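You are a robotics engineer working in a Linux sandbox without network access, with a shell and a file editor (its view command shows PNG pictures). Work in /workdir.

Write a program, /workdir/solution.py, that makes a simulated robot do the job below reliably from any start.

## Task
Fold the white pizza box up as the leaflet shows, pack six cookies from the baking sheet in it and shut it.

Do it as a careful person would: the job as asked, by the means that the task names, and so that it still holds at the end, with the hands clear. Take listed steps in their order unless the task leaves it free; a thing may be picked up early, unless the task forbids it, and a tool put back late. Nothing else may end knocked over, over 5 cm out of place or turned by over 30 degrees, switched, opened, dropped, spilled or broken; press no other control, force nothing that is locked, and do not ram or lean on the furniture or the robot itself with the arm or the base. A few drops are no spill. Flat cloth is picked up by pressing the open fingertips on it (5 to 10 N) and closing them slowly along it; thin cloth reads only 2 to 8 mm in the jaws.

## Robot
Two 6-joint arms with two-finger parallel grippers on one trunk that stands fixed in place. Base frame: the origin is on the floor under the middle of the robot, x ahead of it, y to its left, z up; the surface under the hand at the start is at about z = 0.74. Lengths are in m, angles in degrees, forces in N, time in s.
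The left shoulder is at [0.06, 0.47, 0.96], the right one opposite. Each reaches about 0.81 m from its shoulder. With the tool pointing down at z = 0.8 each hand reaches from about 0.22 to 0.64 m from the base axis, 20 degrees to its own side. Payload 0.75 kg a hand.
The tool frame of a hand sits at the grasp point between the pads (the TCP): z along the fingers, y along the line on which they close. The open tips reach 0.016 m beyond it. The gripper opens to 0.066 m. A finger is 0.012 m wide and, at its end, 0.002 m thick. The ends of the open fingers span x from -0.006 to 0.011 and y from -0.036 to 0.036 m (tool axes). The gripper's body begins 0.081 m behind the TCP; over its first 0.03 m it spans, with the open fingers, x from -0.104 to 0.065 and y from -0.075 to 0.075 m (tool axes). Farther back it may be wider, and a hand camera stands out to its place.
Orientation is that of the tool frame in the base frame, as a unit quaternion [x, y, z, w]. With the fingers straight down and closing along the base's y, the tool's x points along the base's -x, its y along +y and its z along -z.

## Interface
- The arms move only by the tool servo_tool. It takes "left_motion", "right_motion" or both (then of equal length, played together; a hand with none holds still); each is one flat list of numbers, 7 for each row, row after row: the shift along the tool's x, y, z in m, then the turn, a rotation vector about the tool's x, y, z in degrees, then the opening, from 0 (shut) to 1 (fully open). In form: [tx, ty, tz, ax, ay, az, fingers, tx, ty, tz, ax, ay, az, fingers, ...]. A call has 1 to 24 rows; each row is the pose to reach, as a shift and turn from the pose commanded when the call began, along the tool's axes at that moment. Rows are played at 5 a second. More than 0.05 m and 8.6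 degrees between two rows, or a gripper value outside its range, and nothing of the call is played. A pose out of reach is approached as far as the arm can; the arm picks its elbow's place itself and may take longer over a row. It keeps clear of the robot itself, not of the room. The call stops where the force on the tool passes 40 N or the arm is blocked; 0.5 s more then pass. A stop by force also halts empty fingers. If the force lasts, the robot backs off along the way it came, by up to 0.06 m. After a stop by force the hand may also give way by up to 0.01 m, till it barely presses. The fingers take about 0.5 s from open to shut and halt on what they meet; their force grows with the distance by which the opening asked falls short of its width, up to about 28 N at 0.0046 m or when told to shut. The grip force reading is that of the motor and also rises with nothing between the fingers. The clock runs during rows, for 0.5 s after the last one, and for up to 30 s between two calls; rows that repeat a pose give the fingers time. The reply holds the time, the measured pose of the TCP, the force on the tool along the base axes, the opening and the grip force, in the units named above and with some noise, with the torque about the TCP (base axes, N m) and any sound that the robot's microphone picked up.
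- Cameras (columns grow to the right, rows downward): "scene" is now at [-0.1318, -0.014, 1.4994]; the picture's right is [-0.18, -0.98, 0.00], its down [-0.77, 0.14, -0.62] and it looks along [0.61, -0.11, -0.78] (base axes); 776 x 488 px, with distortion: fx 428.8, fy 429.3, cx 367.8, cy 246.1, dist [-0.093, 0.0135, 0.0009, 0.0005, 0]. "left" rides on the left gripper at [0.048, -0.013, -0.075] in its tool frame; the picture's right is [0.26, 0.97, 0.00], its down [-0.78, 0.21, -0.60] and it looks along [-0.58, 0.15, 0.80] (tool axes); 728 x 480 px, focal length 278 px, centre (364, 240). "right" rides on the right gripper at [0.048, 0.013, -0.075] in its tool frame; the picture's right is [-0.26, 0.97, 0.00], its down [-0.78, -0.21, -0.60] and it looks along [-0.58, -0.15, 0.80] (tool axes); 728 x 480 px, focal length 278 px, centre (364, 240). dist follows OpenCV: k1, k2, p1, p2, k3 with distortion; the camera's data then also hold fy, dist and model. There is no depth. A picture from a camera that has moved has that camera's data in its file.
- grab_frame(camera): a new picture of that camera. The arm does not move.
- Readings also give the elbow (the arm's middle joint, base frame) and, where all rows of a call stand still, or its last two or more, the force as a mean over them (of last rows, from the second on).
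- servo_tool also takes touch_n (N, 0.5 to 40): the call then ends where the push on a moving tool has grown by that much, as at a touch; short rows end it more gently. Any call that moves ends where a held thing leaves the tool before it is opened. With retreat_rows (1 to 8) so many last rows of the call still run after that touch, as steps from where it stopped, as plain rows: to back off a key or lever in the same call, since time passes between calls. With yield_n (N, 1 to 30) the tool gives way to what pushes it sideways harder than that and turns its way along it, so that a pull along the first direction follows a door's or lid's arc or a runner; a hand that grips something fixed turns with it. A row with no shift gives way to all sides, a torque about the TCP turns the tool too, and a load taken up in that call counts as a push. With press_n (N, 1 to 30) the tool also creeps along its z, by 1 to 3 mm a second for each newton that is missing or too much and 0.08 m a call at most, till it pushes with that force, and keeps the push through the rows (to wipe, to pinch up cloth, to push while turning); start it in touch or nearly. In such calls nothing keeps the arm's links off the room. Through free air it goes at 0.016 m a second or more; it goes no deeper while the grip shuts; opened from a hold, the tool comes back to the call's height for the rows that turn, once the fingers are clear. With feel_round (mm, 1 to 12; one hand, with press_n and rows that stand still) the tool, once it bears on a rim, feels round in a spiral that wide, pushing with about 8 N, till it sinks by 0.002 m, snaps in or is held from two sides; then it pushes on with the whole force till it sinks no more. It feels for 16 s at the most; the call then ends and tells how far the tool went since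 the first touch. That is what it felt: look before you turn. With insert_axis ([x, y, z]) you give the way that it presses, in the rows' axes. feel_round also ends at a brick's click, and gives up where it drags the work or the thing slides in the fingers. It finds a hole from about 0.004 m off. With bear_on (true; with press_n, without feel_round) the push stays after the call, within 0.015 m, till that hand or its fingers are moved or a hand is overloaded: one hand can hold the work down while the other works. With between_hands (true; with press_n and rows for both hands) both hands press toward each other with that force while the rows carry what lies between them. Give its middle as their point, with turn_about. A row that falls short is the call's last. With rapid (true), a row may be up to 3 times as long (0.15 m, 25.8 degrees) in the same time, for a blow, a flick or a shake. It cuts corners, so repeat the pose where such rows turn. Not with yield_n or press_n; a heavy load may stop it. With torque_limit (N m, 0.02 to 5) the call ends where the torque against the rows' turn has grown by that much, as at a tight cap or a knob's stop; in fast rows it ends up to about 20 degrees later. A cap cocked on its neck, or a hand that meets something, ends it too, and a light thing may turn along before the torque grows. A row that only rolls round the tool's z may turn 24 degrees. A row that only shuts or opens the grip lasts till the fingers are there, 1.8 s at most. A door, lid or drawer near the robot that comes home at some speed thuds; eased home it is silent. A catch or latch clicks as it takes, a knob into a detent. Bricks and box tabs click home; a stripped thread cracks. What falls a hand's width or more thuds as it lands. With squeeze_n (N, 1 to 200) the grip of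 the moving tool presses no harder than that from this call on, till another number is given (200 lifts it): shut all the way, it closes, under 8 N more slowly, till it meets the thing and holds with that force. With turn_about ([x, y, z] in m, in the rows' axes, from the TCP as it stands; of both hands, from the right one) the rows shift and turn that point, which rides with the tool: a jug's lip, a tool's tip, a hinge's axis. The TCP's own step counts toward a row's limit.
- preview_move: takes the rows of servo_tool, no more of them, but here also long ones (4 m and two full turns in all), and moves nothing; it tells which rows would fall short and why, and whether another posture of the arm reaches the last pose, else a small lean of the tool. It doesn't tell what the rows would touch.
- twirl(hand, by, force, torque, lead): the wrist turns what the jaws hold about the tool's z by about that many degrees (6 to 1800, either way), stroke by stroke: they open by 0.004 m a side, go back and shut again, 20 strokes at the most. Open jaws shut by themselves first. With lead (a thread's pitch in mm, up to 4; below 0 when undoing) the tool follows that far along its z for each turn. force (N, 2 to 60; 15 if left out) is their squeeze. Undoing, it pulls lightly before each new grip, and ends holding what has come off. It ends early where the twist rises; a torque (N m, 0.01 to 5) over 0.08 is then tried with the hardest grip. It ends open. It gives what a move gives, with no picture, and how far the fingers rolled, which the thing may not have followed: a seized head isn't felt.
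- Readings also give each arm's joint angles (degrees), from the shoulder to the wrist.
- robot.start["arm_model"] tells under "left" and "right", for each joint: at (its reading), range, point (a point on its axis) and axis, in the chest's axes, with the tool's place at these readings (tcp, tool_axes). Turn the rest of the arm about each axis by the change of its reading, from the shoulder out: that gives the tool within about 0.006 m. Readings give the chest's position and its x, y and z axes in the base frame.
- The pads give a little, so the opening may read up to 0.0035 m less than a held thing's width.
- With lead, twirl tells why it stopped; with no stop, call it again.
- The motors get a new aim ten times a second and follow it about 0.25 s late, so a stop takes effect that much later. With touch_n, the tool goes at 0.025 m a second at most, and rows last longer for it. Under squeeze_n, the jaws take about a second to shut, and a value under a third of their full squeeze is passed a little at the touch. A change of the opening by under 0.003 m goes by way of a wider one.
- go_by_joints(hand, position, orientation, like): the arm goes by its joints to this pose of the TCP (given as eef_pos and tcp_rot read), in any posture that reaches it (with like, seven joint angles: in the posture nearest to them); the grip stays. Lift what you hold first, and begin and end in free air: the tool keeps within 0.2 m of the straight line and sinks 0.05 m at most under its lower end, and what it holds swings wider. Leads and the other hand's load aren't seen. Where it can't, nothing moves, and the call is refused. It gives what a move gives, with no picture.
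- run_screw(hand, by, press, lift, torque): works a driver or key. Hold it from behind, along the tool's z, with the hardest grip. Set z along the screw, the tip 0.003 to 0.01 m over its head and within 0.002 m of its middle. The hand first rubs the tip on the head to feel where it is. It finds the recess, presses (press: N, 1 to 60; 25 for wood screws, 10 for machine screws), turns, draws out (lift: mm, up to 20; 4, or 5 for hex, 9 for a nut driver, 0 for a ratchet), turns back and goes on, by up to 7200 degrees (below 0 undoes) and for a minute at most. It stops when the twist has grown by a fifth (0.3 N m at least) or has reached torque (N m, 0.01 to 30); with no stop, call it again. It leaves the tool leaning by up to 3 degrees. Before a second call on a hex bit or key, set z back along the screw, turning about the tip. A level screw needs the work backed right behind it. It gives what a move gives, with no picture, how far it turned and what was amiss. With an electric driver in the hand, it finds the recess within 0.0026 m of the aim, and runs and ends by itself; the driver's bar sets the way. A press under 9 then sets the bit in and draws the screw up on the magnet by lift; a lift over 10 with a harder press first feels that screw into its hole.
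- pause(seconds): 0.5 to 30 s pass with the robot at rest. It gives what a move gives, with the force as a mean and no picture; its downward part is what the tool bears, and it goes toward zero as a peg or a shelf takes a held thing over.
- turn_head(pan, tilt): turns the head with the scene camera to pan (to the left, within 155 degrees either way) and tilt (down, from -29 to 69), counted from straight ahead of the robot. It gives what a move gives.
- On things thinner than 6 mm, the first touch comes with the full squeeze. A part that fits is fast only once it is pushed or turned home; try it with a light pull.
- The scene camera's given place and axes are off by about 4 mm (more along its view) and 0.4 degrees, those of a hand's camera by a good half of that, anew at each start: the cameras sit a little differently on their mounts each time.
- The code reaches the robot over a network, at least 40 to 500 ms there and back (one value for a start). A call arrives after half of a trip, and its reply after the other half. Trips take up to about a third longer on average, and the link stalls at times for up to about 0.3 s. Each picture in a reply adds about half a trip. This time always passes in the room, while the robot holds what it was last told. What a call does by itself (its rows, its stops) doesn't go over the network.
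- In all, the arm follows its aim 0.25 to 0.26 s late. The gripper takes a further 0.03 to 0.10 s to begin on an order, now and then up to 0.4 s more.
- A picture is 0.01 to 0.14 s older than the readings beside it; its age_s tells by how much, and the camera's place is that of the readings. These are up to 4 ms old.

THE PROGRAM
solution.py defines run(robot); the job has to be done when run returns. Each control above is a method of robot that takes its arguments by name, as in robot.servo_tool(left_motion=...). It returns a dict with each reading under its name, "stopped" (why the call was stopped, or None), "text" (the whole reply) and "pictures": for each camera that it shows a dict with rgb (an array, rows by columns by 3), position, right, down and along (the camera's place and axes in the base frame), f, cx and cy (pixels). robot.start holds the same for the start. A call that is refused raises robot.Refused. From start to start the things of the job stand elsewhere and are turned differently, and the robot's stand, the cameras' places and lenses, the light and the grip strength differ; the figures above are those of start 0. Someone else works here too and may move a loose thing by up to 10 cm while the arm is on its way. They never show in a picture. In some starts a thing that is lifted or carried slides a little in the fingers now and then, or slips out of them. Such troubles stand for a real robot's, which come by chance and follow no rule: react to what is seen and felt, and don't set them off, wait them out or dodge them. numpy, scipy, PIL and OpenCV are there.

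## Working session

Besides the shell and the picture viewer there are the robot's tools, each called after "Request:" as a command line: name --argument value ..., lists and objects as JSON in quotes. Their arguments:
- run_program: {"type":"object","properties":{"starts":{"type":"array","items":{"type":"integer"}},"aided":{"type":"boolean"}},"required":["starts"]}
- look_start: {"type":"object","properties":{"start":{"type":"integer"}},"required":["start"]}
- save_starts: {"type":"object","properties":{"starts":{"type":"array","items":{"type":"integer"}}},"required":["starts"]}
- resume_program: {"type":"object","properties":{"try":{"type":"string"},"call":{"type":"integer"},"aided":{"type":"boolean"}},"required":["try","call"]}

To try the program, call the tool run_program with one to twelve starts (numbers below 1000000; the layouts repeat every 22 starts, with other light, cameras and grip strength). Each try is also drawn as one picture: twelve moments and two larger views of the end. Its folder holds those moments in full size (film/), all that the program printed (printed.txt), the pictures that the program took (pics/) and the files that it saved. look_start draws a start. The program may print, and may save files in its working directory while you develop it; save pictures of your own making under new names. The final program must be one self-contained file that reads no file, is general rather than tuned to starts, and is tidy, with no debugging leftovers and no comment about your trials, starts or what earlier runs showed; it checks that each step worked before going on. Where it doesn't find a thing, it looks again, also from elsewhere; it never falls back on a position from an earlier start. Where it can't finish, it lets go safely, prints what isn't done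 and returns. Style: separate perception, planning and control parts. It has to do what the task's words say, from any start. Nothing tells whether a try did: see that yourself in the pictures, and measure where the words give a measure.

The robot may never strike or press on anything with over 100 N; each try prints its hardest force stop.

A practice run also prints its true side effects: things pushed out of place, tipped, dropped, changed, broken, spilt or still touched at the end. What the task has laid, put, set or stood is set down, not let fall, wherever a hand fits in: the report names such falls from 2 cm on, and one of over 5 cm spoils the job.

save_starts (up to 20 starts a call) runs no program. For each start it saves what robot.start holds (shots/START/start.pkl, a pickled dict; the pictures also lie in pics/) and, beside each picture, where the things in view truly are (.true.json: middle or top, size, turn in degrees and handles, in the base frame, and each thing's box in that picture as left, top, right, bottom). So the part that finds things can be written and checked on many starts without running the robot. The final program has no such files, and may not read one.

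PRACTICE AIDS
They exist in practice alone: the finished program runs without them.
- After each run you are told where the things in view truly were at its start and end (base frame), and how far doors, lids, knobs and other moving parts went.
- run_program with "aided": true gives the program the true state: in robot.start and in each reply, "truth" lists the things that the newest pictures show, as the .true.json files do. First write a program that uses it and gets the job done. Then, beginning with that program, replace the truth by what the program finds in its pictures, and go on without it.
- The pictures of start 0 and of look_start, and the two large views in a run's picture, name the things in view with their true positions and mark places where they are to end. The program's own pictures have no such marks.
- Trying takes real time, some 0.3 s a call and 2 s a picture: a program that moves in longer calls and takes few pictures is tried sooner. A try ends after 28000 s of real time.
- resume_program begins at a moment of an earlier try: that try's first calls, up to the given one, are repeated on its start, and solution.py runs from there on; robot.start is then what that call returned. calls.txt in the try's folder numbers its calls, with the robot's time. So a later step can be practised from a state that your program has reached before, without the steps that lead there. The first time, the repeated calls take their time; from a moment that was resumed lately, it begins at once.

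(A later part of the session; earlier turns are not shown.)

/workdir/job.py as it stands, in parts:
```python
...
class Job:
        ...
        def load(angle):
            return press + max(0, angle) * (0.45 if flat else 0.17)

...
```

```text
truly, at the end (base frame, m): white pizza box middle [0.452, -0.054, 0.741], turned 179.0 degrees; stand pillar middle [0.466, 0.352, 0.789], turned -90.0 degrees; pink ice cream ball middle [0.476, 0.44, 0.771], turned -20.0 degrees; stand pillar middle [0.518, 0.352, 0.789], turned -90.0 degrees; purple t-shirt middle [0.289, -0.707, 0.771]; purple ice cream ball middle [0.546, 0.44, 0.771], turned 120.0 degrees; wafer roll middle [0.566, 0.352, 0.783], turned -90.0 degrees; wafer roll middle [0.602, 0.352, 0.783], turned -90.0 degrees; blue ice cream ball middle [0.616, 0.44, 0.771], turned -90.0 degrees; topping board middle [0.601, 0.4, 0.755], turned -90.0 degrees; white pizza box back wall middle [0.45, -0.157, 0.766], turned to 87.3 degrees (shut 90.0, open 0.0); baking sheet middle [0.429, 0.17, 0.742], turned 96.0 degrees; wafer roll middle [0.638, 0.352, 0.783], turned -90.0 degrees; checked dishcloth middle [0.551, -0.699, 0.742]; cone stand base middle [0.566, 0.705, 0.749], turned -90.0 degrees
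truly, parts that move: white pizza box wall top turns from 90 (shut) to 0 (open) degrees: -0 at the start, -0 to 94 on the way, 93.2 at the end; white pizza box front wall turns from 90 (shut) to 0 (open) degrees: -0 at the start, -0.1 to 90.6 on the way, 89.4 at the end; white pizza box inner wall turns from 90 (shut) to 0 (open) degrees: 0 at the start, 0 to 109.7 on the way, 86 at the end; white pizza box right front ear turns from 90 (shut) to 0 (open) degrees: 0 at the start, -3.8 to 145.8 on the way, 89.6 at the end; white pizza box left front ear turns from 90 (shut) to 0 (open) degrees: -0 at the start, -6.7 to 149.2 on the way, 89.6 at the end; white pizza box right side turns from 90 (shut) to 0 (open) degrees: 0 at the start, 0 to 137.1 on the way, 89.6 at the end; white pizza box left lid wing turns from 90 (shut) to 0 (open) degrees: 0 at the start, 0 to 164.1 on the way, 95.2 at the end; white pizza box lid turns from 90 (shut) to 0 (open) degrees: -0 at the start, -1.2 to 91.6 on the way, 91.6 at the end
folding the left side up: stopped in row 4 (right hand): the force on the tool passed its limit at 40 N (the readings are from after the stop); the commanded pose is now the measured one
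Done: the box is folded, packed with six cookies and shut.

start 25: the program ran to its end; ended at 1297 s after 809 calls; force stops 1, the hardest at 40 N; side effects: none; picture: runs/066_start25/film.png
truly, at the start (base frame, m): white pizza box middle [0.334, -0.065, 0.741], turned 143.0 degrees; cookie middle [0.42, 0.314, 0.753], turned 52.0 degrees; white pizza box inside top [0.333, -0.066, 0.743], turned 143.0 degrees; cookie middle [0.408, 0.234, 0.753], turned 1.0 degrees; cookie middle [0.339, 0.326, 0.753], turned 151.0 degrees; cookie middle [0.327, 0.247, 0.753], turned 102.0 degrees; cookie middle [0.501, 0.301, 0.753], turned -48.0 degrees; cookie middle [0.489, 0.222, 0.753], turned -98.0 degrees; white pizza box right side middle [0.238, 0.007, 0.741], turned to 0.0 degrees (shut 90.0, open 0.0); stand pillar middle [0.466, 0.452, 0.789], turned -90.0 degrees; white pizza box right front ear middle [0.314, 0.109, 0.741], turned to 0.0 degrees (shut 90.0, open 0.0); white pizza box front wall middle [0.41, 0.036, 0.741], turned to -0.0 degrees (shut 90.0, open 0.0); white pizza box wall top middle [0.426, 0.058, 0.741], turned to -0.0 degrees (shut 90.0, open 0.0); stand pillar middle [0.518, 0.452, 0.789], turned -90.0 degrees; baking sheet middle [0.414, 0.274, 0.742], turned 82.0 degrees; white pizza box inner wall middle [0.442, 0.079, 0.741], turned to 0.0 degrees (shut 90.0, open 0.0)
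truly, at the end (base frame, m): white pizza box middle [0.448, -0.024, 0.741], turned -177.0 degrees; white pizza box inside top [0.448, -0.026, 0.743], turned -177.0 degrees; purple t-shirt middle [0.289, -0.607, 0.771]; stand pillar middle [0.466, 0.452, 0.789], turned -90.0 degrees; pink ice cream ball middle [0.476, 0.54, 0.771], turned -20.0 degrees; stand pillar middle [0.518, 0.452, 0.789], turned -90.0 degrees; baking sheet middle [0.419, 0.298, 0.742], turned 84.0 degrees; wafer roll middle [0.566, 0.452, 0.783], turned -90.0 degrees; purple ice cream ball middle [0.546, 0.54, 0.771], turned 120.0 degrees; wafer roll middle [0.602, 0.452, 0.783], turned -90.0 degrees; checked dishcloth middle [0.552, -0.598, 0.742]; topping board middle [0.601, 0.5, 0.755], turned -90.0 degrees; blue ice cream ball middle [0.616, 0.54, 0.771], turned -90.0 degrees; wafer roll middle [0.638, 0.452, 0.783], turned -90.0 degrees; wafer roll middle [0.674, 0.452, 0.783], turned -90.0 degrees; white pizza box back wall middle [0.454, -0.127, 0.766], turned to 88.0 degrees (shut 90.0, open 0.0)
truly, parts that move: white pizza box right side turns from 90 (shut) to 0 (open) degrees: 0 at the start, 0 to 137.4 on the way, 89.4 at the end; white pizza box right front ear turns from 90 (shut) to 0 (open) degrees: 0 at the start, -4.3 to 146.9 on the way, 89.6 at the end; white pizza box front wall turns from 90 (shut) to 0 (open) degrees: -0 at the start, -0.4 to 90.6 on the way, 89.4 at the end; white pizza box wall top turns from 90 (shut) to 0 (open) degrees: -0 at the start, -0 to 93 on the way, 92.2 at the end; white pizza box inner wall turns from 90 (shut) to 0 (open) degrees: 0 at the start, 0 to 111.2 on the way, 86.9 at the end; white pizza box back wall turns from 90 (shut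) to 0 (open) degrees: -0 at the start, -3.4 to 90.5 on the way, 88 at the end; white pizza box left lid wing turns from 90 (shut) to 0 (open) degrees: 0 at the start, 0 to 167.6 on the way, 94.8 at the end; white pizza box lid turns from 90 (shut) to 0 (open) degrees: -0 at the start, -1.5 to 93.1 on the way, 93.1 at the end
Done: the box is folded, packed with six cookies and shut.

start 26: the program ran to its end; ended at 1336 s after 786 calls; force stops 0; side effects: none; picture: runs/066_start26/film.png
truly, at the start (base frame, m): white pizza box middle [0.381, -0.119, 0.741], turned 179.0 degrees; cookie middle [0.47, 0.293, 0.753], turned -70.0 degrees; white pizza box inside top [0.381, -0.121, 0.743], turned 179.0 degrees; cookie middle [0.306, 0.292, 0.753], turned 90.0 degrees; cookie middle [0.307, 0.212, 0.753], turned 140.0 degrees; cookie middle [0.388, 0.293, 0.753], turned -170.0 degrees; cookie middle [0.471, 0.213, 0.753], turned -20.0 degrees; cookie middle [0.389, 0.213, 0.753], turned -120.0 degrees; stand pillar middle [0.466, 0.402, 0.789], turned -90.0 degrees; stand pillar middle [0.518, 0.402, 0.789], turned -90.0 degrees; pink ice cream ball middle [0.476, 0.49, 0.771], turned -20.0 degrees; wafer roll middle [0.566, 0.402, 0.783], turned -90.0 degrees; purple ice cream ball middle [0.546, 0.49, 0.771], turned 120.0 degrees; wafer roll middle [0.602, 0.402, 0.783], turned -90.0 degrees; baking sheet middle [0.389, 0.253, 0.742], turned -90.0 degrees; white pizza box right front ear middle [0.263, 0.011, 0.741], turned to -0.0 degrees (shut 90.0, open 0.0)
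truly, at the end (base frame, m): white pizza box middle [0.434, -0.044, 0.741], turned -175.0 degrees; stand pillar middle [0.466, 0.402, 0.789], turned -90.0 degrees; pink ice cream ball middle [0.476, 0.49, 0.771], turned -20.0 degrees; purple t-shirt middle [0.289, -0.657, 0.771]; stand pillar middle [0.518, 0.402, 0.789], turned -90.0 degrees; purple ice cream ball middle [0.546, 0.49, 0.771], turned 120.0 degrees; baking sheet middle [0.389, 0.253, 0.742], turned -90.0 degrees; wafer roll middle [0.566, 0.402, 0.783], turned -90.0 degrees; wafer roll middle [0.602, 0.402, 0.783], turned -90.0 degrees; blue ice cream ball middle [0.616, 0.49, 0.771], turned -90.0 degrees; topping board middle [0.601, 0.45, 0.755], turned -90.0 degrees; wafer roll middle [0.638, 0.402, 0.783], turned -90.0 degrees; white pizza box back wall middle [0.444, -0.147, 0.766], turned to 87.3 degrees (shut 90.0, open 0.0); checked dishcloth middle [0.551, -0.649, 0.742]; wafer roll middle [0.674, 0.402, 0.783], turned -90.0 degrees
truly, parts that move: white pizza box right front ear turns from 90 (shut) to 0 (open) degrees: -0 at the start, -4.1 to 147.1 on the way, 89.6 at the end; white pizza box right side turns from 90 (shut) to 0 (open) degrees: 0 at the start, 0 to 137.3 on the way, 90 at the end; white pizza box front wall turns from 90 (shut) to 0 (open) degrees: -0 at the start, -0.1 to 90.6 on the way, 89.4 at the end; white pizza box wall top turns from 90 (shut) to 0 (open) degrees: -0 at the start, -0 to 94.6 on the way, 93.7 at the end; white pizza box inner wall turns from 90 (shut) to 0 (open) degrees: 0 at the start, 0 to 110.4 on the way, 85.4 at the end; white pizza box lid flap turns from 90 (shut) to 0 (open) degrees: 0 at the start, 0 to 125 on the way, 87.9 at the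 end; white pizza box right lid wing turns from 90 (shut) to 0 (open) degrees: 0 at the start, 0 to 159.8 on the way, 90.2 at the end; white pizza box lid turns from 90 (shut) to 0 (open) degrees: 0 at the start, -1.2 to 91.5 on the way, 91.5 at the end
packing six cookies: stopped in row 10 (left hand): the held thing left the tool; the commanded pose is now the measured one
Done: the box is folded, packed with six cookies and shut.

start 28: the program ran to its end; ended at 1292 s after 889 calls; force stops 3, the hardest at 45 N; side effects: none; picture: runs/066_start28/film.png
truly, at the start (base frame, m): white pizza box middle [0.374, -0.221, 0.741], turned 175.0 degrees; cookie middle [0.397, 0.12, 0.753], turned -47.0 degrees; white pizza box inside top [0.374, -0.223, 0.743], turned 175.0 degrees; cookie middle [0.32, 0.142, 0.753], turned -97.0 degrees; cookie middle [0.343, 0.221, 0.753], turned 3.0 degrees; cookie middle [0.297, 0.064, 0.753], turned 163.0 degrees; cookie middle [0.373, 0.041, 0.753], turned -147.0 degrees; cookie middle [0.42, 0.198, 0.753], turned 53.0 degrees; baking sheet middle [0.358, 0.131, 0.742], turned -17.0 degrees; stand pillar middle [0.516, 0.252, 0.789], turned -90.0 degrees; white pizza box inner wall middle [0.391, -0.042, 0.741], turned to 0.0 degrees (shut 90.0, open 0.0); white pizza box right front ear middle [0.266, -0.083, 0.741], turned to -0.0 degrees (shut 90.0, open 0.0); white pizza box wall top middle [0.388, -0.068, 0.741], turned to -0.0 degrees (shut 90.0, open 0.0); white pizza box right side middle [0.254, -0.21, 0.741], turned to 0.0 degrees (shut 90.0, open 0.0); stand pillar middle [0.568, 0.252, 0.789], turned -90.0 degrees; white pizza box front wall middle [0.386, -0.096, 0.741], turned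 to -0.0 degrees (shut 90.0, open 0.0)
truly, at the end (base frame, m): white pizza box middle [0.466, -0.089, 0.741], turned -179.0 degrees; pink ice cream ball middle [0.526, 0.34, 0.771], turned -20.0 degrees; stand pillar middle [0.516, 0.252, 0.789], turned -90.0 degrees; white pizza box back wall middle [0.468, -0.191, 0.766], turned to 87.2 degrees (shut 90.0, open 0.0); purple ice cream ball middle [0.596, 0.34, 0.771], turned 120.0 degrees; stand pillar middle [0.568, 0.252, 0.789], turned -90.0 degrees; baking sheet middle [0.36, 0.151, 0.742], turned -12.0 degrees; purple t-shirt middle [0.339, -0.807, 0.771]; white pizza box right lid wing middle [0.374, -0.094, 0.774], turned to 91.0 degrees (shut 90.0, open 0.0); cone stand base middle [0.616, 0.605, 0.749], turned -90.0 degrees; white pizza box right side middle [0.369, -0.091, 0.766], turned to 89.6 degrees (shut 90.0, open 0.0); wafer roll middle [0.616, 0.252, 0.783], turned -90.0 degrees
truly, parts that move: white pizza box inner wall turns from 90 (shut) to 0 (open) degrees: 0 at the start, 0 to 110.4 on the way, 85.6 at the end; white pizza box right front ear turns from 90 (shut) to 0 (open) degrees: -0 at the start, -2.1 to 147.3 on the way, 89.6 at the end; white pizza box wall top turns from 90 (shut) to 0 (open) degrees: -0 at the start, -0.2 to 98.1 on the way, 93.5 at the end; white pizza box right side turns from 90 (shut) to 0 (open) degrees: 0 at the start, 0 to 135.9 on the way, 89.6 at the end; white pizza box front wall turns from 90 (shut) to 0 (open) degrees: -0 at the start, -0.7 to 90.6 on the way, 89.4 at the end; white pizza box right back ear turns from 90 (shut) to 0 (open) degrees: 0 at the start, -2.2 to 161.9 on the way, 89.9 at the end; white pizza box right lid wing turns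 from 90 (shut) to 0 (open) degrees: 0 at the start, 0 to 159.9 on the way, 91 at the end; white pizza box lid turns from 90 (shut) to 0 (open) degrees: 0 at the start, -1.3 to 91.4 on the way, 90.6 at the end
Done: the box is folded, packed with six cookies and shut.

start 32: the program ran to its end; ended at 1166 s after 793 calls; force stops 0; side effects: none; picture: runs/066_start32/film.png
truly, at the start (base frame, m): white pizza box middle [0.413, -0.247, 0.741], turned 149.0 degrees; cookie middle [0.528, 0.15, 0.753], turned -70.0 degrees; white pizza box inside top [0.412, -0.248, 0.743], turned 149.0 degrees; cookie middle [0.446, 0.07, 0.753], turned -120.0 degrees; cookie middle [0.364, 0.15, 0.753], turned 90.0 degrees; cookie middle [0.364, 0.07, 0.753], turned 140.0 degrees; cookie middle [0.446, 0.15, 0.753], turned -170.0 degrees; cookie middle [0.528, 0.07, 0.753], turned -20.0 degrees; white pizza box right side middle [0.31, -0.185, 0.741], turned to 0.0 degrees (shut 90.0, open 0.0); white pizza box right front ear middle [0.375, -0.076, 0.741], turned to 0.0 degrees (shut 90.0, open 0.0); baking sheet middle [0.446, 0.11, 0.742], turned -90.0 degrees; white pizza box front wall middle [0.478, -0.139, 0.741], turned to -0.0 degrees (shut 90.0, open 0.0); white pizza box wall top middle [0.492, -0.115, 0.741], turned to -0.0 degrees (shut 90.0, open 0.0); white pizza box right back ear middle [0.246, -0.293, 0.741], turned to 0.0 degrees (shut 90.0, open 0.0); white pizza box inner wall middle [0.505, -0.092, 0.741], turned to 0.0 degrees (shut 90.0, open 0.0); white pizza box back wall middle [0.349, -0.355, 0.741], turned to -0.0 degrees (shut 90.0, open 0.0)
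truly, at the end (base frame, m): white pizza box middle [0.446, -0.087, 0.741], turned -179.0 degrees; pink ice cream ball middle [0.576, 0.39, 0.771], turned -20.0 degrees; stand pillar middle [0.566, 0.302, 0.789], turned -90.0 degrees; purple t-shirt middle [0.389, -0.757, 0.771]; white pizza box back wall middle [0.448, -0.19, 0.766], turned to 87.3 degrees (shut 90.0, open 0.0); stand pillar middle [0.618, 0.302, 0.789], turned -90.0 degrees; purple ice cream ball middle [0.646, 0.39, 0.771], turned 120.0 degrees; white pizza box right lid wing middle [0.354, -0.092, 0.773], turned to 90.6 degrees (shut 90.0, open 0.0); white pizza box right side middle [0.35, -0.088, 0.766], turned to 89.6 degrees (shut 90.0, open 0.0)
truly, parts that move: white pizza box right side turns from 90 (shut) to 0 (open) degrees: 0 at the start, 0 to 137.6 on the way, 89.6 at the end; white pizza box right front ear turns from 90 (shut) to 0 (open) degrees: 0 at the start, -4.6 to 146.7 on the way, 89.6 at the end; white pizza box front wall turns from 90 (shut) to 0 (open) degrees: -0 at the start, -0.8 to 90.6 on the way, 89.4 at the end; white pizza box wall top turns from 90 (shut) to 0 (open) degrees: -0 at the start, -0.1 to 94.7 on the way, 93.9 at the end; white pizza box right back ear turns from 90 (shut) to 0 (open) degrees: 0 at the start, -4.8 to 163.2 on the way, 89.9 at the end; white pizza box inner wall turns from 90 (shut) to 0 (open) degrees: 0 at the start, 0 to 110.4 on the way, 85.3 at the end; white pizza box back wall turns from 90 (shut) to 0 (open) degrees: -0 at the start, -1 to 90.5 on the way, 87.3 at the end; white pizza box left side turns from 90 (shut) to 0 (open) degrees: 0 at the start, 0 to 137.7 on the way, 89.6 at the end
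Done: the box is folded, packed with six cookies and shut.

start 34: the program ran to its end; ended at 1566 s after 828 calls; force stops 2, the hardest at 40 N; side effects: none; picture: runs/066_start34/film.png
truly, at the start (base frame, m): white pizza box middle [0.399, -0.096, 0.741], turned -178.0 degrees; cookie middle [0.349, 0.362, 0.753], turned 68.0 degrees; white pizza box inside top [0.399, -0.097, 0.743], turned -178.0 degrees; cookie middle [0.375, 0.284, 0.753], turned 168.0 degrees; cookie middle [0.425, 0.387, 0.753], turned 18.0 degrees; cookie middle [0.401, 0.207, 0.753], turned -92.0 degrees; cookie middle [0.451, 0.31, 0.753], turned 118.0 degrees; cookie middle [0.477, 0.232, 0.753], turned -142.0 degrees; white pizza box right front ear middle [0.274, 0.028, 0.741], turned to -0.0 degrees (shut 90.0, open 0.0); white pizza box right side middle [0.278, -0.099, 0.741], turned to 0.0 degrees (shut 90.0, open 0.0); white pizza box front wall middle [0.395, 0.03, 0.741], turned to -0.0 degrees (shut 90.0, open 0.0); white pizza box wall top middle [0.394, 0.057, 0.741], turned to -0.0 degrees (shut 90.0, open 0.0); baking sheet middle [0.413, 0.297, 0.742], turned -162.0 degrees; white pizza box inner wall middle [0.393, 0.084, 0.741], turned to 0.0 degrees (shut 90.0, open 0.0); stand pillar middle [0.566, 0.402, 0.789], turned -90.0 degrees; stand pillar middle [0.618, 0.402, 0.789], turned -90.0 degrees
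truly, at the end (base frame, m): white pizza box middle [0.43, -0.032, 0.741], turned -179.0 degrees; purple t-shirt middle [0.389, -0.657, 0.771]; baking sheet middle [0.413, 0.297, 0.742], turned -162.0 degrees; stand pillar middle [0.566, 0.402, 0.789], turned -90.0 degrees; pink ice cream ball middle [0.576, 0.49, 0.771], turned -20.0 degrees; stand pillar middle [0.618, 0.402, 0.789], turned -90.0 degrees; white pizza box back wall middle [0.432, -0.135, 0.766], turned to 87.3 degrees (shut 90.0, open 0.0); purple ice cream ball middle [0.646, 0.49, 0.771], turned 120.0 degrees; wafer roll middle [0.666, 0.402, 0.783], turned -90.0 degrees
truly, parts that move: white pizza box right front ear turns from 90 (shut) to 0 (open) degrees: -0 at the start, -4.1 to 143.6 on the way, 89.6 at the end; white pizza box right side turns from 90 (shut) to 0 (open) degrees: 0 at the start, 0 to 137.3 on the way, 89.7 at the end; white pizza box front wall turns from 90 (shut) to 0 (open) degrees: -0 at the start, -0.1 to 90.6 on the way, 89.4 at the end; white pizza box wall top turns from 90 (shut) to 0 (open) degrees: -0 at the start, -0 to 97.2 on the way, 93.9 at the end; white pizza box inner wall turns from 90 (shut) to 0 (open) degrees: 0 at the start, 0 to 110.7 on the way, 85.2 at the end; white pizza box right lid wing turns from 90 (shut) to 0 (open) degrees: 0 at the start, 0 to 162.4 on the way, 90.2 at the end; white pizza box lid flap turns from 90 (shut) to 0 (open) degrees: 0 at the start, 0 to 125 on the way, 87.7 at the end; white pizza box lid turns from 90 (shut) to 0 (open) degrees: 0 at the start, -1.5 to 91.8 on the way, 91.6 at the end
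Done: the box is folded, packed with six cookies and shut.

start 36: the program ran to its end; ended at 1211 s after 823 calls; force stops 0; side effects: none; picture: runs/066_start36/film.png
truly, at the start (base frame, m): white pizza box middle [0.366, -0.183, 0.741], turned 149.0 degrees; cookie middle [0.462, 0.171, 0.753], turned -24.0 degrees; white pizza box inside top [0.365, -0.185, 0.743], turned 149.0 degrees; cookie middle [0.304, 0.261, 0.753], turned 86.0 degrees; cookie middle [0.467, 0.25, 0.753], turned -74.0 degrees; cookie middle [0.38, 0.176, 0.753], turned -124.0 degrees; cookie middle [0.299, 0.182, 0.753], turned 136.0 degrees; cookie middle [0.386, 0.256, 0.753], turned -174.0 degrees; stand pillar middle [0.516, 0.352, 0.789], turned -90.0 degrees; baking sheet middle [0.383, 0.216, 0.742], turned -94.0 degrees; stand pillar middle [0.568, 0.352, 0.789], turned -90.0 degrees; white pizza box right side middle [0.263, -0.12, 0.741], turned to 0.0 degrees (shut 90.0, open 0.0); white pizza box right front ear middle [0.33, -0.012, 0.741], turned to 0.0 degrees (shut 90.0, open 0.0); pink ice cream ball middle [0.526, 0.44, 0.771], turned -20.0 degrees; wafer roll middle [0.616, 0.352, 0.783], turned -90.0 degrees; white pizza box front wall middle [0.431, -0.076, 0.741], turned to -0.0 degrees (shut 90.0, open 0.0)
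truly, at the end (base frame, m): white pizza box middle [0.441, -0.058, 0.741], turned -177.0 degrees; stand pillar middle [0.516, 0.352, 0.789], turned -90.0 degrees; pink ice cream ball middle [0.526, 0.44, 0.771], turned -20.0 degrees; purple t-shirt middle [0.339, -0.707, 0.771]; baking sheet middle [0.383, 0.216, 0.742], turned -94.0 degrees; stand pillar middle [0.568, 0.352, 0.789], turned -90.0 degrees; purple ice cream ball middle [0.596, 0.44, 0.771], turned 120.0 degrees; wafer roll middle [0.616, 0.352, 0.783], turned -90.0 degrees; white pizza box back wall middle [0.446, -0.16, 0.766], turned to 87.3 degrees (shut 90.0, open 0.0); wafer roll middle [0.652, 0.352, 0.783], turned -90.0 degrees; blue ice cream ball middle [0.666, 0.44, 0.771], turned -90.0 degrees
truly, parts that move: white pizza box right side turns from 90 (shut) to 0 (open) degrees: 0 at the start, 0 to 137.1 on the way, 89.6 at the end; white pizza box right front ear turns from 90 (shut) to 0 (open) degrees: 0 at the start, -3.8 to 148.4 on the way, 89.6 at the end; white pizza box front wall turns from 90 (shut) to 0 (open) degrees: -0 at the start, -0.5 to 90.6 on the way, 89.4 at the end; white pizza box wall top turns from 90 (shut) to 0 (open) degrees: -0 at the start, -0.1 to 94.6 on the way, 93.8 at the end; white pizza box left lid wing turns from 90 (shut) to 0 (open) degrees: 0 at the start, 0 to 166.8 on the way, 96.4 at the end; white pizza box lid turns from 90 (shut) to 0 (open) degrees: -0 at the start, -1.2 to 90.9 on the way, 90.9 at the end; white pizza box lid flap turns from 90 (shut) to 0 (open) degrees: 0 at the start, 0 to 123.8 on the way, 88.3 at the end; white pizza box left back ear turns from 90 (shut) to 0 (open) degrees: 0 at the start, -2.8 to 162.1 on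 the way, 89.7 at the end
Done: the box is folded, packed with six cookies and shut.

start 37: the program ran to its end; ended at 1335 s after 828 calls; force stops 1, the hardest at 43 N; side effects: none; picture: runs/066_start37/film.png
truly, at the start (base frame, m): white pizza box middle [0.351, -0.24, 0.741], turned -158.0 degrees; cookie middle [0.334, 0.04, 0.753], turned -169.0 degrees; white pizza box inside top [0.351, -0.242, 0.743], turned -158.0 degrees; cookie middle [0.38, 0.216, 0.753], turned 81.0 degrees; cookie middle [0.302, 0.201, 0.753], turned 31.0 degrees; cookie middle [0.412, 0.056, 0.753], turned -119.0 degrees; cookie middle [0.396, 0.136, 0.753], turned -19.0 degrees; cookie middle [0.318, 0.12, 0.753], turned -69.0 degrees; white pizza box front wall middle [0.304, -0.123, 0.741], turned to -0.0 degrees (shut 90.0, open 0.0); white pizza box wall top middle [0.293, -0.098, 0.741], turned to -0.0 degrees (shut 90.0, open 0.0); white pizza box inner wall middle [0.283, -0.073, 0.741], turned to 0.0 degrees (shut 90.0, open 0.0); white pizza box left front ear middle [0.415, -0.077, 0.741], turned to -0.0 degrees (shut 90.0, open 0.0); white pizza box left side middle [0.463, -0.195, 0.741], turned to 0.0 degrees (shut 90.0, open 0.0); baking sheet middle [0.357, 0.128, 0.742], turned 11.0 degrees; white pizza box right side middle [0.239, -0.285, 0.741], turned to 0.0 degrees (shut 90.0, open 0.0); stand pillar middle [0.516, 0.252, 0.789], turned -90.0 degrees
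truly, at the end (base frame, m): pink ice cream ball middle [0.526, 0.34, 0.771], turned -20.0 degrees; stand pillar middle [0.516, 0.252, 0.789], turned -90.0 degrees; white pizza box back wall middle [0.455, -0.195, 0.766], turned to 87.3 degrees (shut 90.0, open 0.0); purple ice cream ball middle [0.596, 0.34, 0.771], turned 120.0 degrees; stand pillar middle [0.568, 0.252, 0.789], turned -90.0 degrees; baking sheet middle [0.362, 0.138, 0.742], turned 11.0 degrees; purple t-shirt middle [0.339, -0.807, 0.771]; white pizza box right lid wing middle [0.361, -0.098, 0.773], turned to 91.2 degrees (shut 90.0, open 0.0); white pizza box right side middle [0.355, -0.095, 0.766], turned to 89.6 degrees (shut 90.0, open 0.0); cone stand base middle [0.616, 0.605, 0.749], turned -90.0 degrees; wafer roll middle [0.616, 0.252, 0.783], turned -90.0 degrees; white pizza box lid middle [0.452, -0.099, 0.792], turned to 91.1 degrees (shut 90.0, open 0.0)
truly, parts that move: white pizza box front wall turns from 90 (shut) to 0 (open) degrees: -0 at the start, -0.4 to 90.6 on the way, 89.4 at the end; white pizza box wall top turns from 90 (shut) to 0 (open) degrees: -0 at the start, -0 to 94.2 on the way, 93.4 at the end; white pizza box inner wall turns from 90 (shut) to 0 (open) degrees: 0 at the start, 0 to 110.6 on the way, 85.7 at the end; white pizza box left front ear turns from 90 (shut) to 0 (open) degrees: -0 at the start, -5.2 to 143.9 on the way, 89.6 at the end; white pizza box left side turns from 90 (shut) to 0 (open) degrees: 0 at the start, 0 to 138 on the way, 89.7 at the end; white pizza box right side turns from 90 (shut) to 0 (open) degrees: 0 at the start, 0 to 137 on the way, 89.6 at the end; white pizza box back wall turns from 90 (shut) to 0 (open) degrees: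 -0 at the start, -1.3 to 90.5 on the way, 87.3 at the end; white pizza box right back ear turns from 90 (shut) to 0 (open) degrees: 0 at the start, -3.8 to 162.4 on the way, 89.9 at the end
packing six cookies: the cookie is not where it was
Done: the box is folded, packed with six cookies and shut.

start 38: the program ran to its end; ended at 1419 s after 826 calls; force stops 0; side effects: none; picture: runs/066_start38/film.png
truly, at the start (base frame, m): white pizza box middle [0.461, -0.064, 0.741], turned -177.0 degrees; cookie middle [0.426, 0.351, 0.753], turned 151.0 degrees; white pizza box inside top [0.461, -0.066, 0.743], turned -177.0 degrees; cookie middle [0.507, 0.337, 0.753], turned 51.0 degrees; cookie middle [0.493, 0.259, 0.753], turned 1.0 degrees; cookie middle [0.587, 0.324, 0.753], turned -49.0 degrees; cookie middle [0.574, 0.245, 0.753], turned -99.0 degrees; cookie middle [0.413, 0.272, 0.753], turned 101.0 degrees; white pizza box right side middle [0.341, -0.07, 0.741], turned to 0.0 degrees (shut 90.0, open 0.0); white pizza box right front ear middle [0.335, 0.058, 0.741], turned to -0.0 degrees (shut 90.0, open 0.0); white pizza box front wall middle [0.456, 0.062, 0.741], turned to -0.0 degrees (shut 90.0, open 0.0); white pizza box wall top middle [0.454, 0.089, 0.741], turned to -0.0 degrees (shut 90.0, open 0.0); white pizza box right back ear middle [0.347, -0.195, 0.741], turned to 0.0 degrees (shut 90.0, open 0.0); white pizza box inner wall middle [0.453, 0.116, 0.741], turned to 0.0 degrees (shut 90.0, open 0.0); white pizza box back wall middle [0.467, -0.19, 0.741], turned to -0.0 degrees (shut 90.0, open 0.0); baking sheet middle [0.5, 0.298, 0.742], turned 81.0 degrees
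truly, at the end (base frame, m): white pizza box middle [0.438, -0.042, 0.741], turned 179.0 degrees; purple t-shirt middle [0.389, -0.607, 0.771]; stand pillar middle [0.566, 0.452, 0.789], turned -90.0 degrees; baking sheet middle [0.5, 0.298, 0.742], turned 81.0 degrees; pink ice cream ball middle [0.576, 0.54, 0.771], turned -20.0 degrees; stand pillar middle [0.618, 0.452, 0.789], turned -90.0 degrees; white pizza box back wall middle [0.436, -0.144, 0.766], turned to 87.3 degrees (shut 90.0, open 0.0); purple ice cream ball middle [0.646, 0.54, 0.771], turned 120.0 degrees; wafer roll middle [0.666, 0.452, 0.783], turned -90.0 degrees
truly, parts that move: white pizza box right side turns from 90 (shut) to 0 (open) degrees: 0 at the start, 0 to 136.8 on the way, 89.6 at the end; white pizza box right front ear turns from 90 (shut) to 0 (open) degrees: -0 at the start, -3.4 to 147.9 on the way, 89.6 at the end; white pizza box front wall turns from 90 (shut) to 0 (open) degrees: -0 at the start, -0.1 to 90.6 on the way, 89.4 at the end; white pizza box wall top turns from 90 (shut) to 0 (open) degrees: -0 at the start, -0.1 to 94 on the way, 93.2 at the end; white pizza box right back ear turns from 90 (shut) to 0 (open) degrees: 0 at the start, -3.5 to 162.5 on the way, 89.9 at the end; white pizza box inner wall turns from 90 (shut) to 0 (open) degrees: 0 at the start, 0 to 110.9 on the way, 85.9 at the end; white pizza box back wall turns from 90 (shut) to 0 (open) degrees: -0 at the start, -0.9 to 90.5 on the way, 87.3 at the end; white pizza box left side turns from 90 (shut) to 0 (open) degrees: 0 at the start, 0 to 137.9 on the way, 90.1 at the end
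Done: the box is folded, packed with six cookies and shut.
```

```bash
cd /workdir && cp -r src /tmp/src_066 && for s in 30 29 22 24 25 26 28 32 34 36 37 38; do f=runs/066_start$s/log.txt; echo "== $s $(grep -c SOUND $f) $(grep SOUND $f | sed -E 's/ +/ /g' | cut -c1-60 | tr '\n' ';')"; grep "count" $f | tail -1; t=$(grep -n "> tuck_lid" $f | head -1 | cut -d: -f1); tail -n +$t $f | grep "look#" | sed -E 's/\|.*//; s/ +/ /g'; done
```

```text
== 30 1  645 SOUND heard: click, click;
1297   count 6 ['[-50 29]', '[4 55]', '[54 31]', '[-0 -9]', '[57 -39]', '[-51 -37]']
1384 look#777l m0.65 (353,-203,188)[-4 5 0] bw=90/90 l=70/69 lf=70/72 lbe=85/90 
1409 look#809l m0.63 (353,-202,188)[-4 4 0] bw=87/88 l=75/74 lf=109/111 rbe=84/90 lbe=85/90 
1462 look#837 m0.78 (352,-200,188)[-5 5 0] bw=86/87 l=93/92 lf=90 rbe=84/90 lbe=85/90 
== 29 1  602 SOUND heard: click, click;
1241   count 6 ['[-50 28]', '[-42 -39]', '[9 -10]', '[1 51]', '[55 30]', '[57 -38]']
1306 look#752l m0.70 (476,-67,185)[-6 12 0] bw=89/90 l=70/67 lf=74/75 ls=95/91 lbe=85/90 BAD 
1333 look#787l m0.60 (478,-63,185)[-5 13 -1] bw=88/90 l=75/72 lf=116/114 rbe=86/90 lbe=85/90 BAD 
1384 look#815 m0.73 (476,-63,185)[-7 10 0] bw=88/87 l=89 lf=90 rbe=86/90 BAD 
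== 22 1  594 SOUND heard: click, click;
1145   count 7 ['[7 51]', '[-49 -35]', '[-47 32]', '[4 -7]', '[57 27]', '[56 -34]']
1229 look#702l m0.65 (429,-88,180)[3 -1 0] bw=86/90 l=73/68 lf=70/72 lbe=85/90 
1259 look#735l m0.62 (431,-83,180)[4 -3 -0] iw=91/85 bw=90/90 l=79/73 lf=79/117 rbe=85/90 lbe=85/90 BAD 
1309 look#763 m0.78 (428,-81,180)[3 -4 -1] bw=87/87 l=93 lf=90 rbe=85/90 lbe=85/90 
== 24 1  696 SOUND heard: click, click;
1363   count 6 ['[-52 30]', '[-46 -38]', '[7 -12]', '[56 -37]', '[54 29]', '[10 50]']
1430 look#819l m0.64 (449,-56,179)[-4 -1 -0] bw=90/90 l=69/67 lf=70/73 ls=94/90 
1462 look#852l m0.62 (449,-57,178)[-4 -2 -1] fw=94/89 bw=89/90 l=78/74 lf=79/102 rfe=82/90 rbe=83/90 BAD 
1513 look#880 m0.74 (448,-58,178)[-4 -4 -1] bw=90 l=90 lf=90 rbe=82/90 
== 25 1  677 SOUND heard: click, click;
1164   count 6 ['[-57 41]', '[4 -5]', '[10 51]', '[-49 -35]', '[57 28]', '[55 -36]']
1223 look#748l m0.59 (445,-26,182)[-5 3 -0] iw=95/87 bw=89/90 l=70/69 lf=67/69 ls=98/91 
1250 look#781l m0.58 (447,-25,182)[-4 2 0] iw=95/87 bw=88/90 l=84/73 lf=74/105 rbe=83/90 BAD 
1296 look#809 m0.66 (444,-22,184)[-4 2 1] bw=87 l=95 lf=90 
== 26 1  640 SOUND heard: click, click;
1191   count 6 ['[-49 -38]', '[5 -5]', '[-50 35]', '[54 -36]', '[9 53]', '[59 34]']
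1258 look#726l m0.65 (438,-48,186)[2 0 -0] bw=88/90 l=71/68 lf=70/72 ls=94/90 lbe=84/90 
1284 look#758l m0.57 (438,-46,185)[2 1 -1] iw=90/85 bw=88/89 l=80/74 lf=78/108 rbe=80/90 lbe=84/90 BAD 
1336 look#786 m0.74 (436,-45,185)[2 -1 0] bw=87 l=93 lf=90 
== 28 1  571 SOUND heard: click, click;
1168   count 6 ['[-53 -41]', '[-45 29]', '[2 56]', '[6 -9]', '[53 -38]', '[58 34]']
1228 look#828l m0.66 (467,-90,181)[1 3 0] bw=89/90 l=69/67 lf=72/74 ls=95/90 lbe=85/90 
1249 look#861l m0.63 (468,-87,181)[2 3 0] bw=88/90 l=74/72 lf=111/111 rbe=85/90 lbe=85/90 
1292 look#889 m0.73 (467,-84,182)[1 5 1] bw=86/87 l=93 lf=88 rbe=85/90 
== 32 1  534 SOUND heard: click, click;
1042   count 6 ['[9 -8]', '[4 54]', '[54 -34]', '[-45 27]', '[-44 -41]', '[55 30]']
1101 look#732l m0.60 (445,-85,180)[-1 5 0] bw=88/90 l=72/69 lf=71/73 ls=94/90 lbe=82/90 
1123 look#765l m0.60 (446,-84,181)[-1 4 -0] fw=95/89 iw=90/85 bw=87/90 l=82/73 lf=78/104 rbe=80/90 lbe=82/90 BAD 
1165 look#793 m0.74 (446,-84,181)[-0 3 -0] bw=86/87 l=92 lf=90 rbe=79/90 lbe=78/90 
== 34 1  759 SOUND heard: click, click;
1401   count 6 ['[-48 -37]', '[-52 31]', '[4 -5]', '[4 55]', '[56 -37]', '[56 31]']
1470 look#767l m0.65 (432,-31,180)[2 5 0] bw=89/90 l=70/68 lf=71/73 lbe=85/90 
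1508 look#800l m0.60 (434,-29,180)[3 6 0] iw=94/85 bw=88/90 l=75/72 lf=86/107 rbe=82/90 lbe=85/90 BAD 
1566 look#828 m0.78 (433,-30,181)[3 2 -0] bw=88/87 l=92 lf=90 rbe=81/90 
== 36 1  581 SOUND heard: click, click;
1069   count 6 ['[-54 -33]', '[3 -4]', '[-48 29]', '[56 -41]', '[10 48]', '[59 37]']
1145 look#762l m0.63 (446,-60,181)[3 6 -0] bw=89/90 l=70/68 lf=70/73 lbe=85/90 
1168 look#795l m0.63 (447,-55,181)[3 7 -0] fw=94/89 iw=89/85 bw=89/90 l=79/72 lf=79/113 lbe=85/90 BAD 
1211 look#823 m0.77 (444,-54,181)[3 4 -2] bw=89 l=89 lf=90 
== 37 0 
1189   count 6 ['[-46 30]', '[-45 -38]', '[11 -7]', '[6 55]', '[57 -39]', '[62 34]']
1259 look#767l m0.60 (452,-96,181)[0 1 0] bw=89/90 l=70/69 lf=69/71 rlw=95/91 ls=96/90 lbe=82/90 
1286 look#800l m0.55 (453,-94,181)[-0 1 0] fw=94/89 bw=88/90 l=74/72 lf=106/108 rbe=81/90 lbe=82/90 
1334 look#828 m0.71 (452,-93,181)[0 -1 -1] bw=87/87 l=93 lf=90 rbe=80/90 
== 38 1  674 SOUND heard: click, click;
1274   count 6 ['[6 -1]', '[53 -37]', '[52 33]', '[-45 -36]', '[2 53]', '[-46 26]']
1338 look#765l m0.64 (440,-46,179)[3 -2 -0] bw=89/90 l=70/68 lf=70/73 ls=94/90 lbe=83/90 
1368 look#798l m0.65 (441,-45,179)[4 -1 -0] iw=90/86 bw=88/90 l=76/73 lf=84/113 rbe=82/90 lbe=83/90 BAD 
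1418 look#826 m0.74 (441,-44,179)[3 -2 -0] bw=87/87 l=93 lf=90 rbe=81/90 
```

View /workdir/runs/066_start28/film.png

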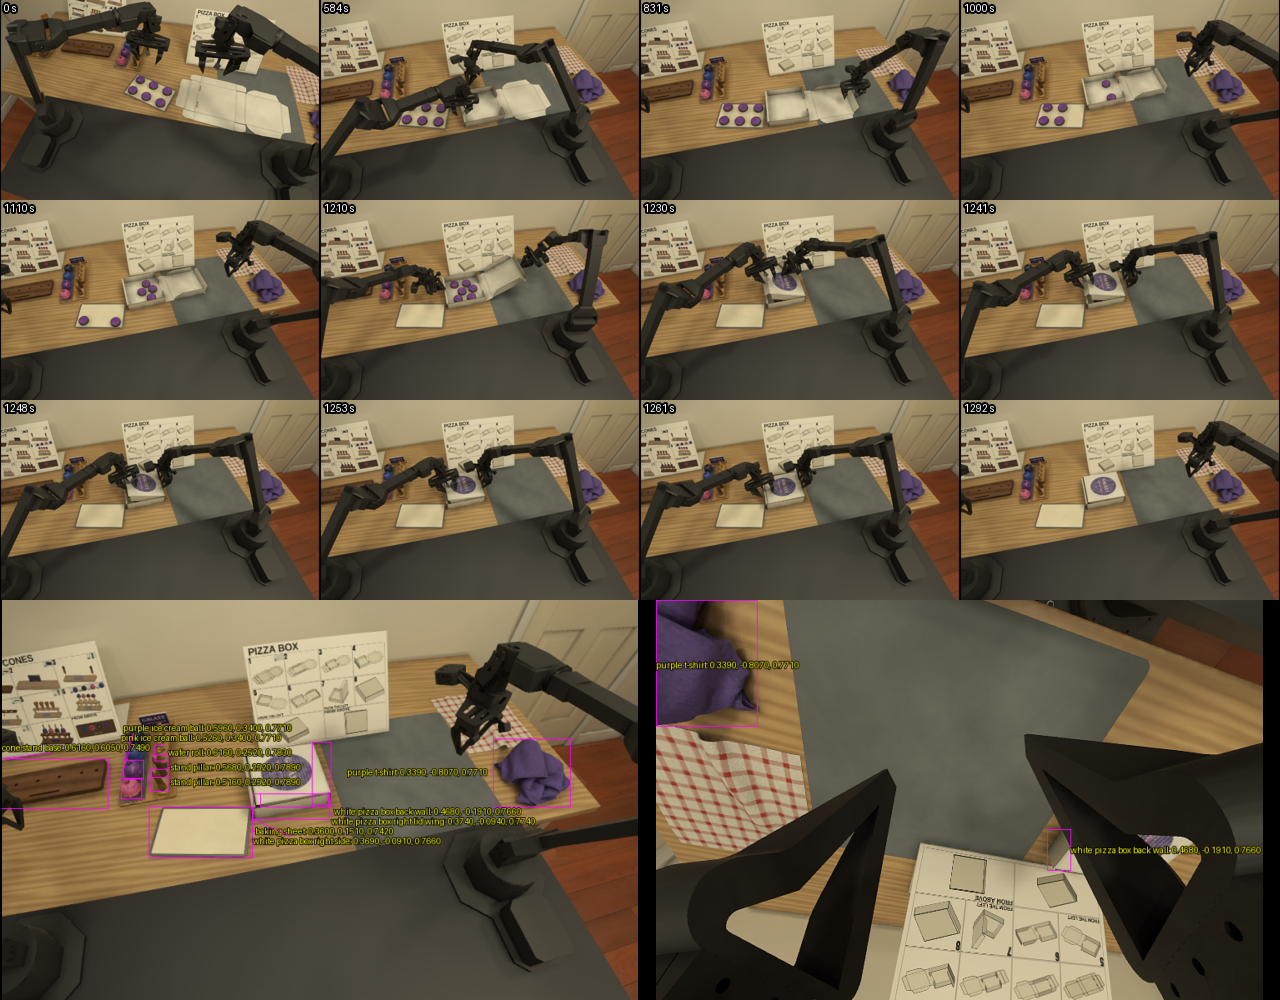

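```bash
cd /workdir && for s in 28 36 25; do ./tk 066_start$s 1 40 | tail -19; done; grep -n "" runs/066_start37/log.txt | sed -n '/plan lock/,/## folding the left wing/p' | sed -E 's/ +/ /g; s/ [rl]fe=[0-9]+//g' | cut -c1-120 | head -50
```

```text
#840 r [-1 138 51] e [1 1 1] F [-0 -0 1] w60 y-93 bw=90 l=69 lf=74
#843 r [-3 133 32] e [-1 1 -1] F [3 2 1] w60 y-93 bw=90 l=69 lf=74
#846 r [-2 109 37] e [-1 1 -0] F [5 3 0] w60 y-90 bw=90 l=68 lf=74
#849 r [-1 109 37] e [-0 1 -0] F [1 2 0] w60 y-90 bw=90 l=68 lf=74
#852 l [23 -71 91] e [-2 -4 0] F [7 -8 0] w50 y-90 bw=90 l=71 lf=86
#855 l [23 -61 83] e [-3 -2 -2] F [8 -9 1] w50 y-90 bw=90 l=73 lf=109
#858 l [23 -60 85] e [-2 -1 1] F [-8 8 -0] w50 y-90 bw=90 l=72 lf=111
look#861l m0.63 (468,-87,181)[2 3 0] bw=88/90 l=74/72 lf=111/111 rbe=85/90 lbe=85/90 
#863 l [24 -61 74] e [-1 1 2] F [-1 -2 4] w50 y-90 bw=90 l=77 lf=112
#866 l [24 -65 60] e [1 -1 -5] F [-7 7 -0] w51 y-90 bw=90 lf=110
#869 l [28 -65 66] e [5 6 4] F [-6 10 -2] w65 y-90 bw=90 lf=95
#872 l [28 -79 62] e [4 4 2] F [-7 7 -1] w65 y-89 bw=90 lf=95
#875 l [24 -86 51] e [-1 -1 1] F [-1 3 2] w65 y-89 bw=90 lf=94
#878 l [24 -88 36] e [-1 -2 -3] F [4 -5 2] w65 y-89 bw=90 lf=89
#882 l [21 -87 115] e [-3 0 -1] F [-0 2 -3] w65 y-89 bw=90 l=91 lf=89
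#885 r [0 135 120] e [2 -5 3] F [-1 -1 -2] w60 y-89 bw=87 l=91 lf=88
look#889 m0.73 (467,-84,182)[1 5 1] bw=86/87 l=93 lf=88 rbe=85/90 
!! Done: the box is folded, packed with six cookies and shut.
end cpu 60 calls 889
#774 r [-2 135 52] e [1 1 2] F [-1 -0 3] w60 y-66 bw=90 l=69 lf=73
#777 r [-1 129 31] e [1 0 -2] F [4 2 1] w60 y-66 bw=90 l=69 lf=73
#780 r [-3 107 36] e [-0 3 -2] F [6 4 2] w60 y-64 bw=90 l=69 lf=73
#783 r [-3 107 36] e [-1 1 -1] F [1 2 -3] w60 y-62 bw=90 l=68 lf=73
#786 l [20 -71 90] e [-3 -5 -0] F [5 -8 1] w56 y-62 bw=90 l=71 lf=89
#789 l [20 -62 83] e [-3 -3 -1] F [5 -9 0] w57 y-62 bw=90 l=73 lf=110
#792 l [20 -60 84] e [-3 -2 -0] F [1 -4 -0] w57 y-62 bw=90 l=72 lf=113
look#795l m0.63 (447,-55,181)[3 7 -0] fw=94/89 iw=89/85 bw=89/90 l=79/72 lf=79/113 lbe=85/90 BAD 
#797 l [20 -62 72] e [-2 -0 -0] F [-2 -1 3] w56 y-62 bw=90 l=77 lf=114
#800 l [20 -63 69] e [-2 1 3] F [-2 -2 4] w57 y-62 bw=90 l=79 lf=114
#803 l [24 -66 64] e [6 5 1] F [-4 4 -2] w66 y-60 bw=90 l=80 lf=95
#806 l [26 -77 61] e [10 6 -1] F [-5 7 -1] w66 y-58 bw=90 lf=95
#809 l [16 -87 51] e [-0 -1 -1] F [-3 5 0] w66 y-58 bw=90 lf=93
#812 l [16 -90 41] e [-0 -3 0] F [3 -5 2] w66 y-58 bw=90 lf=90
#816 l [14 -91 119] e [-3 -1 -3] F [-1 1 -3] w66 y-58 bw=90 l=90 lf=90
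#819 r [4 135 118] e [3 -6 2] F [0 0 -3] w60 y-58 bw=87 l=91 lf=88
look#823 m0.77 (444,-54,181)[3 4 -2] bw=89 l=89 lf=90 
!! Done: the box is folded, packed with six cookies and shut.
end cpu 47 calls 823
#760 r [6 136 52] e [1 -1 2] F [0 -0 3] w60 y-29 bw=90 l=71 lf=69
#763 r [5 133 32] e [-1 1 -1] F [4 3 1] w60 y-29 bw=90 l=71 lf=69
#766 r [6 108 35] e [0 2 -2] F [6 4 1] w60 y-28 bw=90 l=71 lf=69
#769 r [4 108 37] e [-1 1 -1] F [0 1 -2] w60 y-27 bw=90 l=71 lf=69
#772 l [28 -71 89] e [-3 -5 -2] F [6 -7 0] w55 y-27 bw=90 l=72 lf=80
#775 l [27 -61 84] e [-4 -3 0] F [3 -7 1] w55 y-27 bw=90 l=73 lf=102
#778 l [27 -59 85] e [-3 -2 0] F [3 -6 1] w55 y-27 bw=90 l=73 lf=105
look#781l m0.58 (447,-25,182)[-4 2 0] iw=95/87 bw=88/90 l=84/73 lf=74/105 rbe=83/90 BAD 
#783 l [27 -61 75] e [-2 1 2] F [-2 -1 3] w55 y-28 bw=90 l=77 lf=108
#786 l [28 -63 67] e [1 1 1] F [-2 -1 2] w55 y-28 bw=90 l=80 lf=107
#789 l [34 -65 64] e [9 7 0] F [-5 7 -1] w66 y-27 bw=90 l=80 lf=95
#792 l [30 -80 62] e [4 3 -0] F [-5 7 -1] w66 y-25 bw=90 l=83 lf=94
#795 l [25 -87 52] e [-1 -1 -0] F [-1 2 3] w66 y-25 bw=90 l=87 lf=92
#798 l [25 -87 41] e [-1 -0 0] F [-1 1 3] w66 y-25 bw=90 l=91 lf=89
#802 l [25 -88 119] e [-0 -2 -2] F [-0 0 -3] w66 y-24 bw=90 l=91 lf=89
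#805 r [6 139 120] e [1 -2 3] F [-3 -2 -3] w60 y-24 bw=88 l=93 lf=87
look#809 m0.66 (444,-22,184)[-4 2 1] bw=87 l=95 lf=90 
!! Done: the box is folded, packed with six cookies and shut.
end cpu 53 calls 809
151: 590 plan lock r (-0.08,20,25,1) c1
152: 600 #340 r [-79 -95 72] e [0 0 1] F [1 0 1] w0 (335,-155,181) fw=90 wt=70 iw=110 ls=92 rs=88
153: 600 look#343r m0.66 (335,-156,181)[-0 -1 -0] wt=90/70 iw=88/110 | 
154: 602 #345 r [-79 -94 55] e [1 1 -1] F [4 4 2] w0 (335,-155,181) fw=90 wt=70 iw=110 ls=92 rs=88
155: 604 #348 r [-81 -95 56] e [-1 -1 0] F [-7 -6 -2] w0 (335,-155,181) fw=90 wt=70 iw=110 ls=92 rs=88
156: 606 #351 l [55 -98 1] e [-0 -0 -0] F [-0 4 2] w9 (335,-155,181) fw=90 wt=70 iw=110 ls=92 rs=88
157: 608 #354 r [-80 -92 52] e [-0 1 1] F [5 5 13] w0 (335,-154,181) fw=90 wt=70 iw=110 ls=92 rs=88
158: 609 #357 r [-80 -92 52] e [-0 1 1] F [6 4 20] w0 (335,-154,181) fw=90 wt=72 iw=109 ls=92 rs=88
159: 611 #360 r [-80 -92 51] e [-0 1 0] F [-1 -0 26] w0 (335,-154,181) fw=90 wt=75 iw=106 ls=92 rs=89
160: 613 #363 l [55 -98 1] e [-0 -0 -1] F [-0 2 -1] w9 (335,-154,181) fw=90 wt=78 iw=102 ls=92 rs=89
161: 615 #366 r [-80 -92 51] e [-0 2 -0] F [-0 1 27] w0 (335,-154,181) fw=90 wt=80 iw=101 ls=92 rs=89
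162: 617 #369 l [54 -99 1] e [-1 -1 -0] F [2 -5 2] w14 (335,-154,181) fw=90 wt=91 iw=88 ls=92 rs=89
163: 619 #372 r [-80 -92 49] e [-0 2 -2] F [-2 -1 27] w0 (335,-154,181) fw=90 wt=94 iw=85 ls=92 rs=90
164: 622 #375 r [-83 -33 87] e [-3 0 1] F [-6 -4 -2] w0 (335,-154,181) fw=89 wt=94 iw=85 ls=92 rs=90
165: 624 #378 l [53 -97 58] e [-1 -0 -3] F [-0 1 -3] w40 (335,-154,181) fw=89 wt=94 iw=85 ls=92 rs=90
166: 624 look#381l m0.62 (335,-155,181)[-0 -1 -0] fw=88/89 wt=91/94 iw=89/85 | 
167: 624 ## folding the left wing up
```

```bash
cd /workdir && cat > sh.py <<'E'
import sys,glob,pickle,numpy as np
for r in sys.argv[1:]:
    last=None;ln=0
    for f in sorted(glob.glob(f'runs/{r}/k*.pkl')):
        d=pickle.load(open(f,'rb'));t=d['truth'].get('baking sheet')
        if t:
            c=np.r_[t['centre'][:2],t['yaw']]
            if last is not None and np.abs(c-last)[:2].max()>.0015: print(r,ln,d['n'],last,c,np.round(d['box'][:3],3))
            last=c;ln=d['n']
E
python3 sh.py 066_start{25,28,37,30,32,22,24}
```

```text
066_start25 42 250 [ 0.414  0.274 82.   ] [ 0.419  0.298 84.   ] [ 3.96000e-01 -8.00000e-02  1.79157e+02]
066_start28 351 746 [  0.358   0.131 -17.   ] [  0.36    0.151 -12.   ] [ 4.63000e-01 -8.90000e-02  1.82868e+02]
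066_start37 343 624 [ 0.357  0.128 11.   ] [ 0.361  0.139 11.   ] [ 4.50000e-01 -9.80000e-02  1.81951e+02]
```

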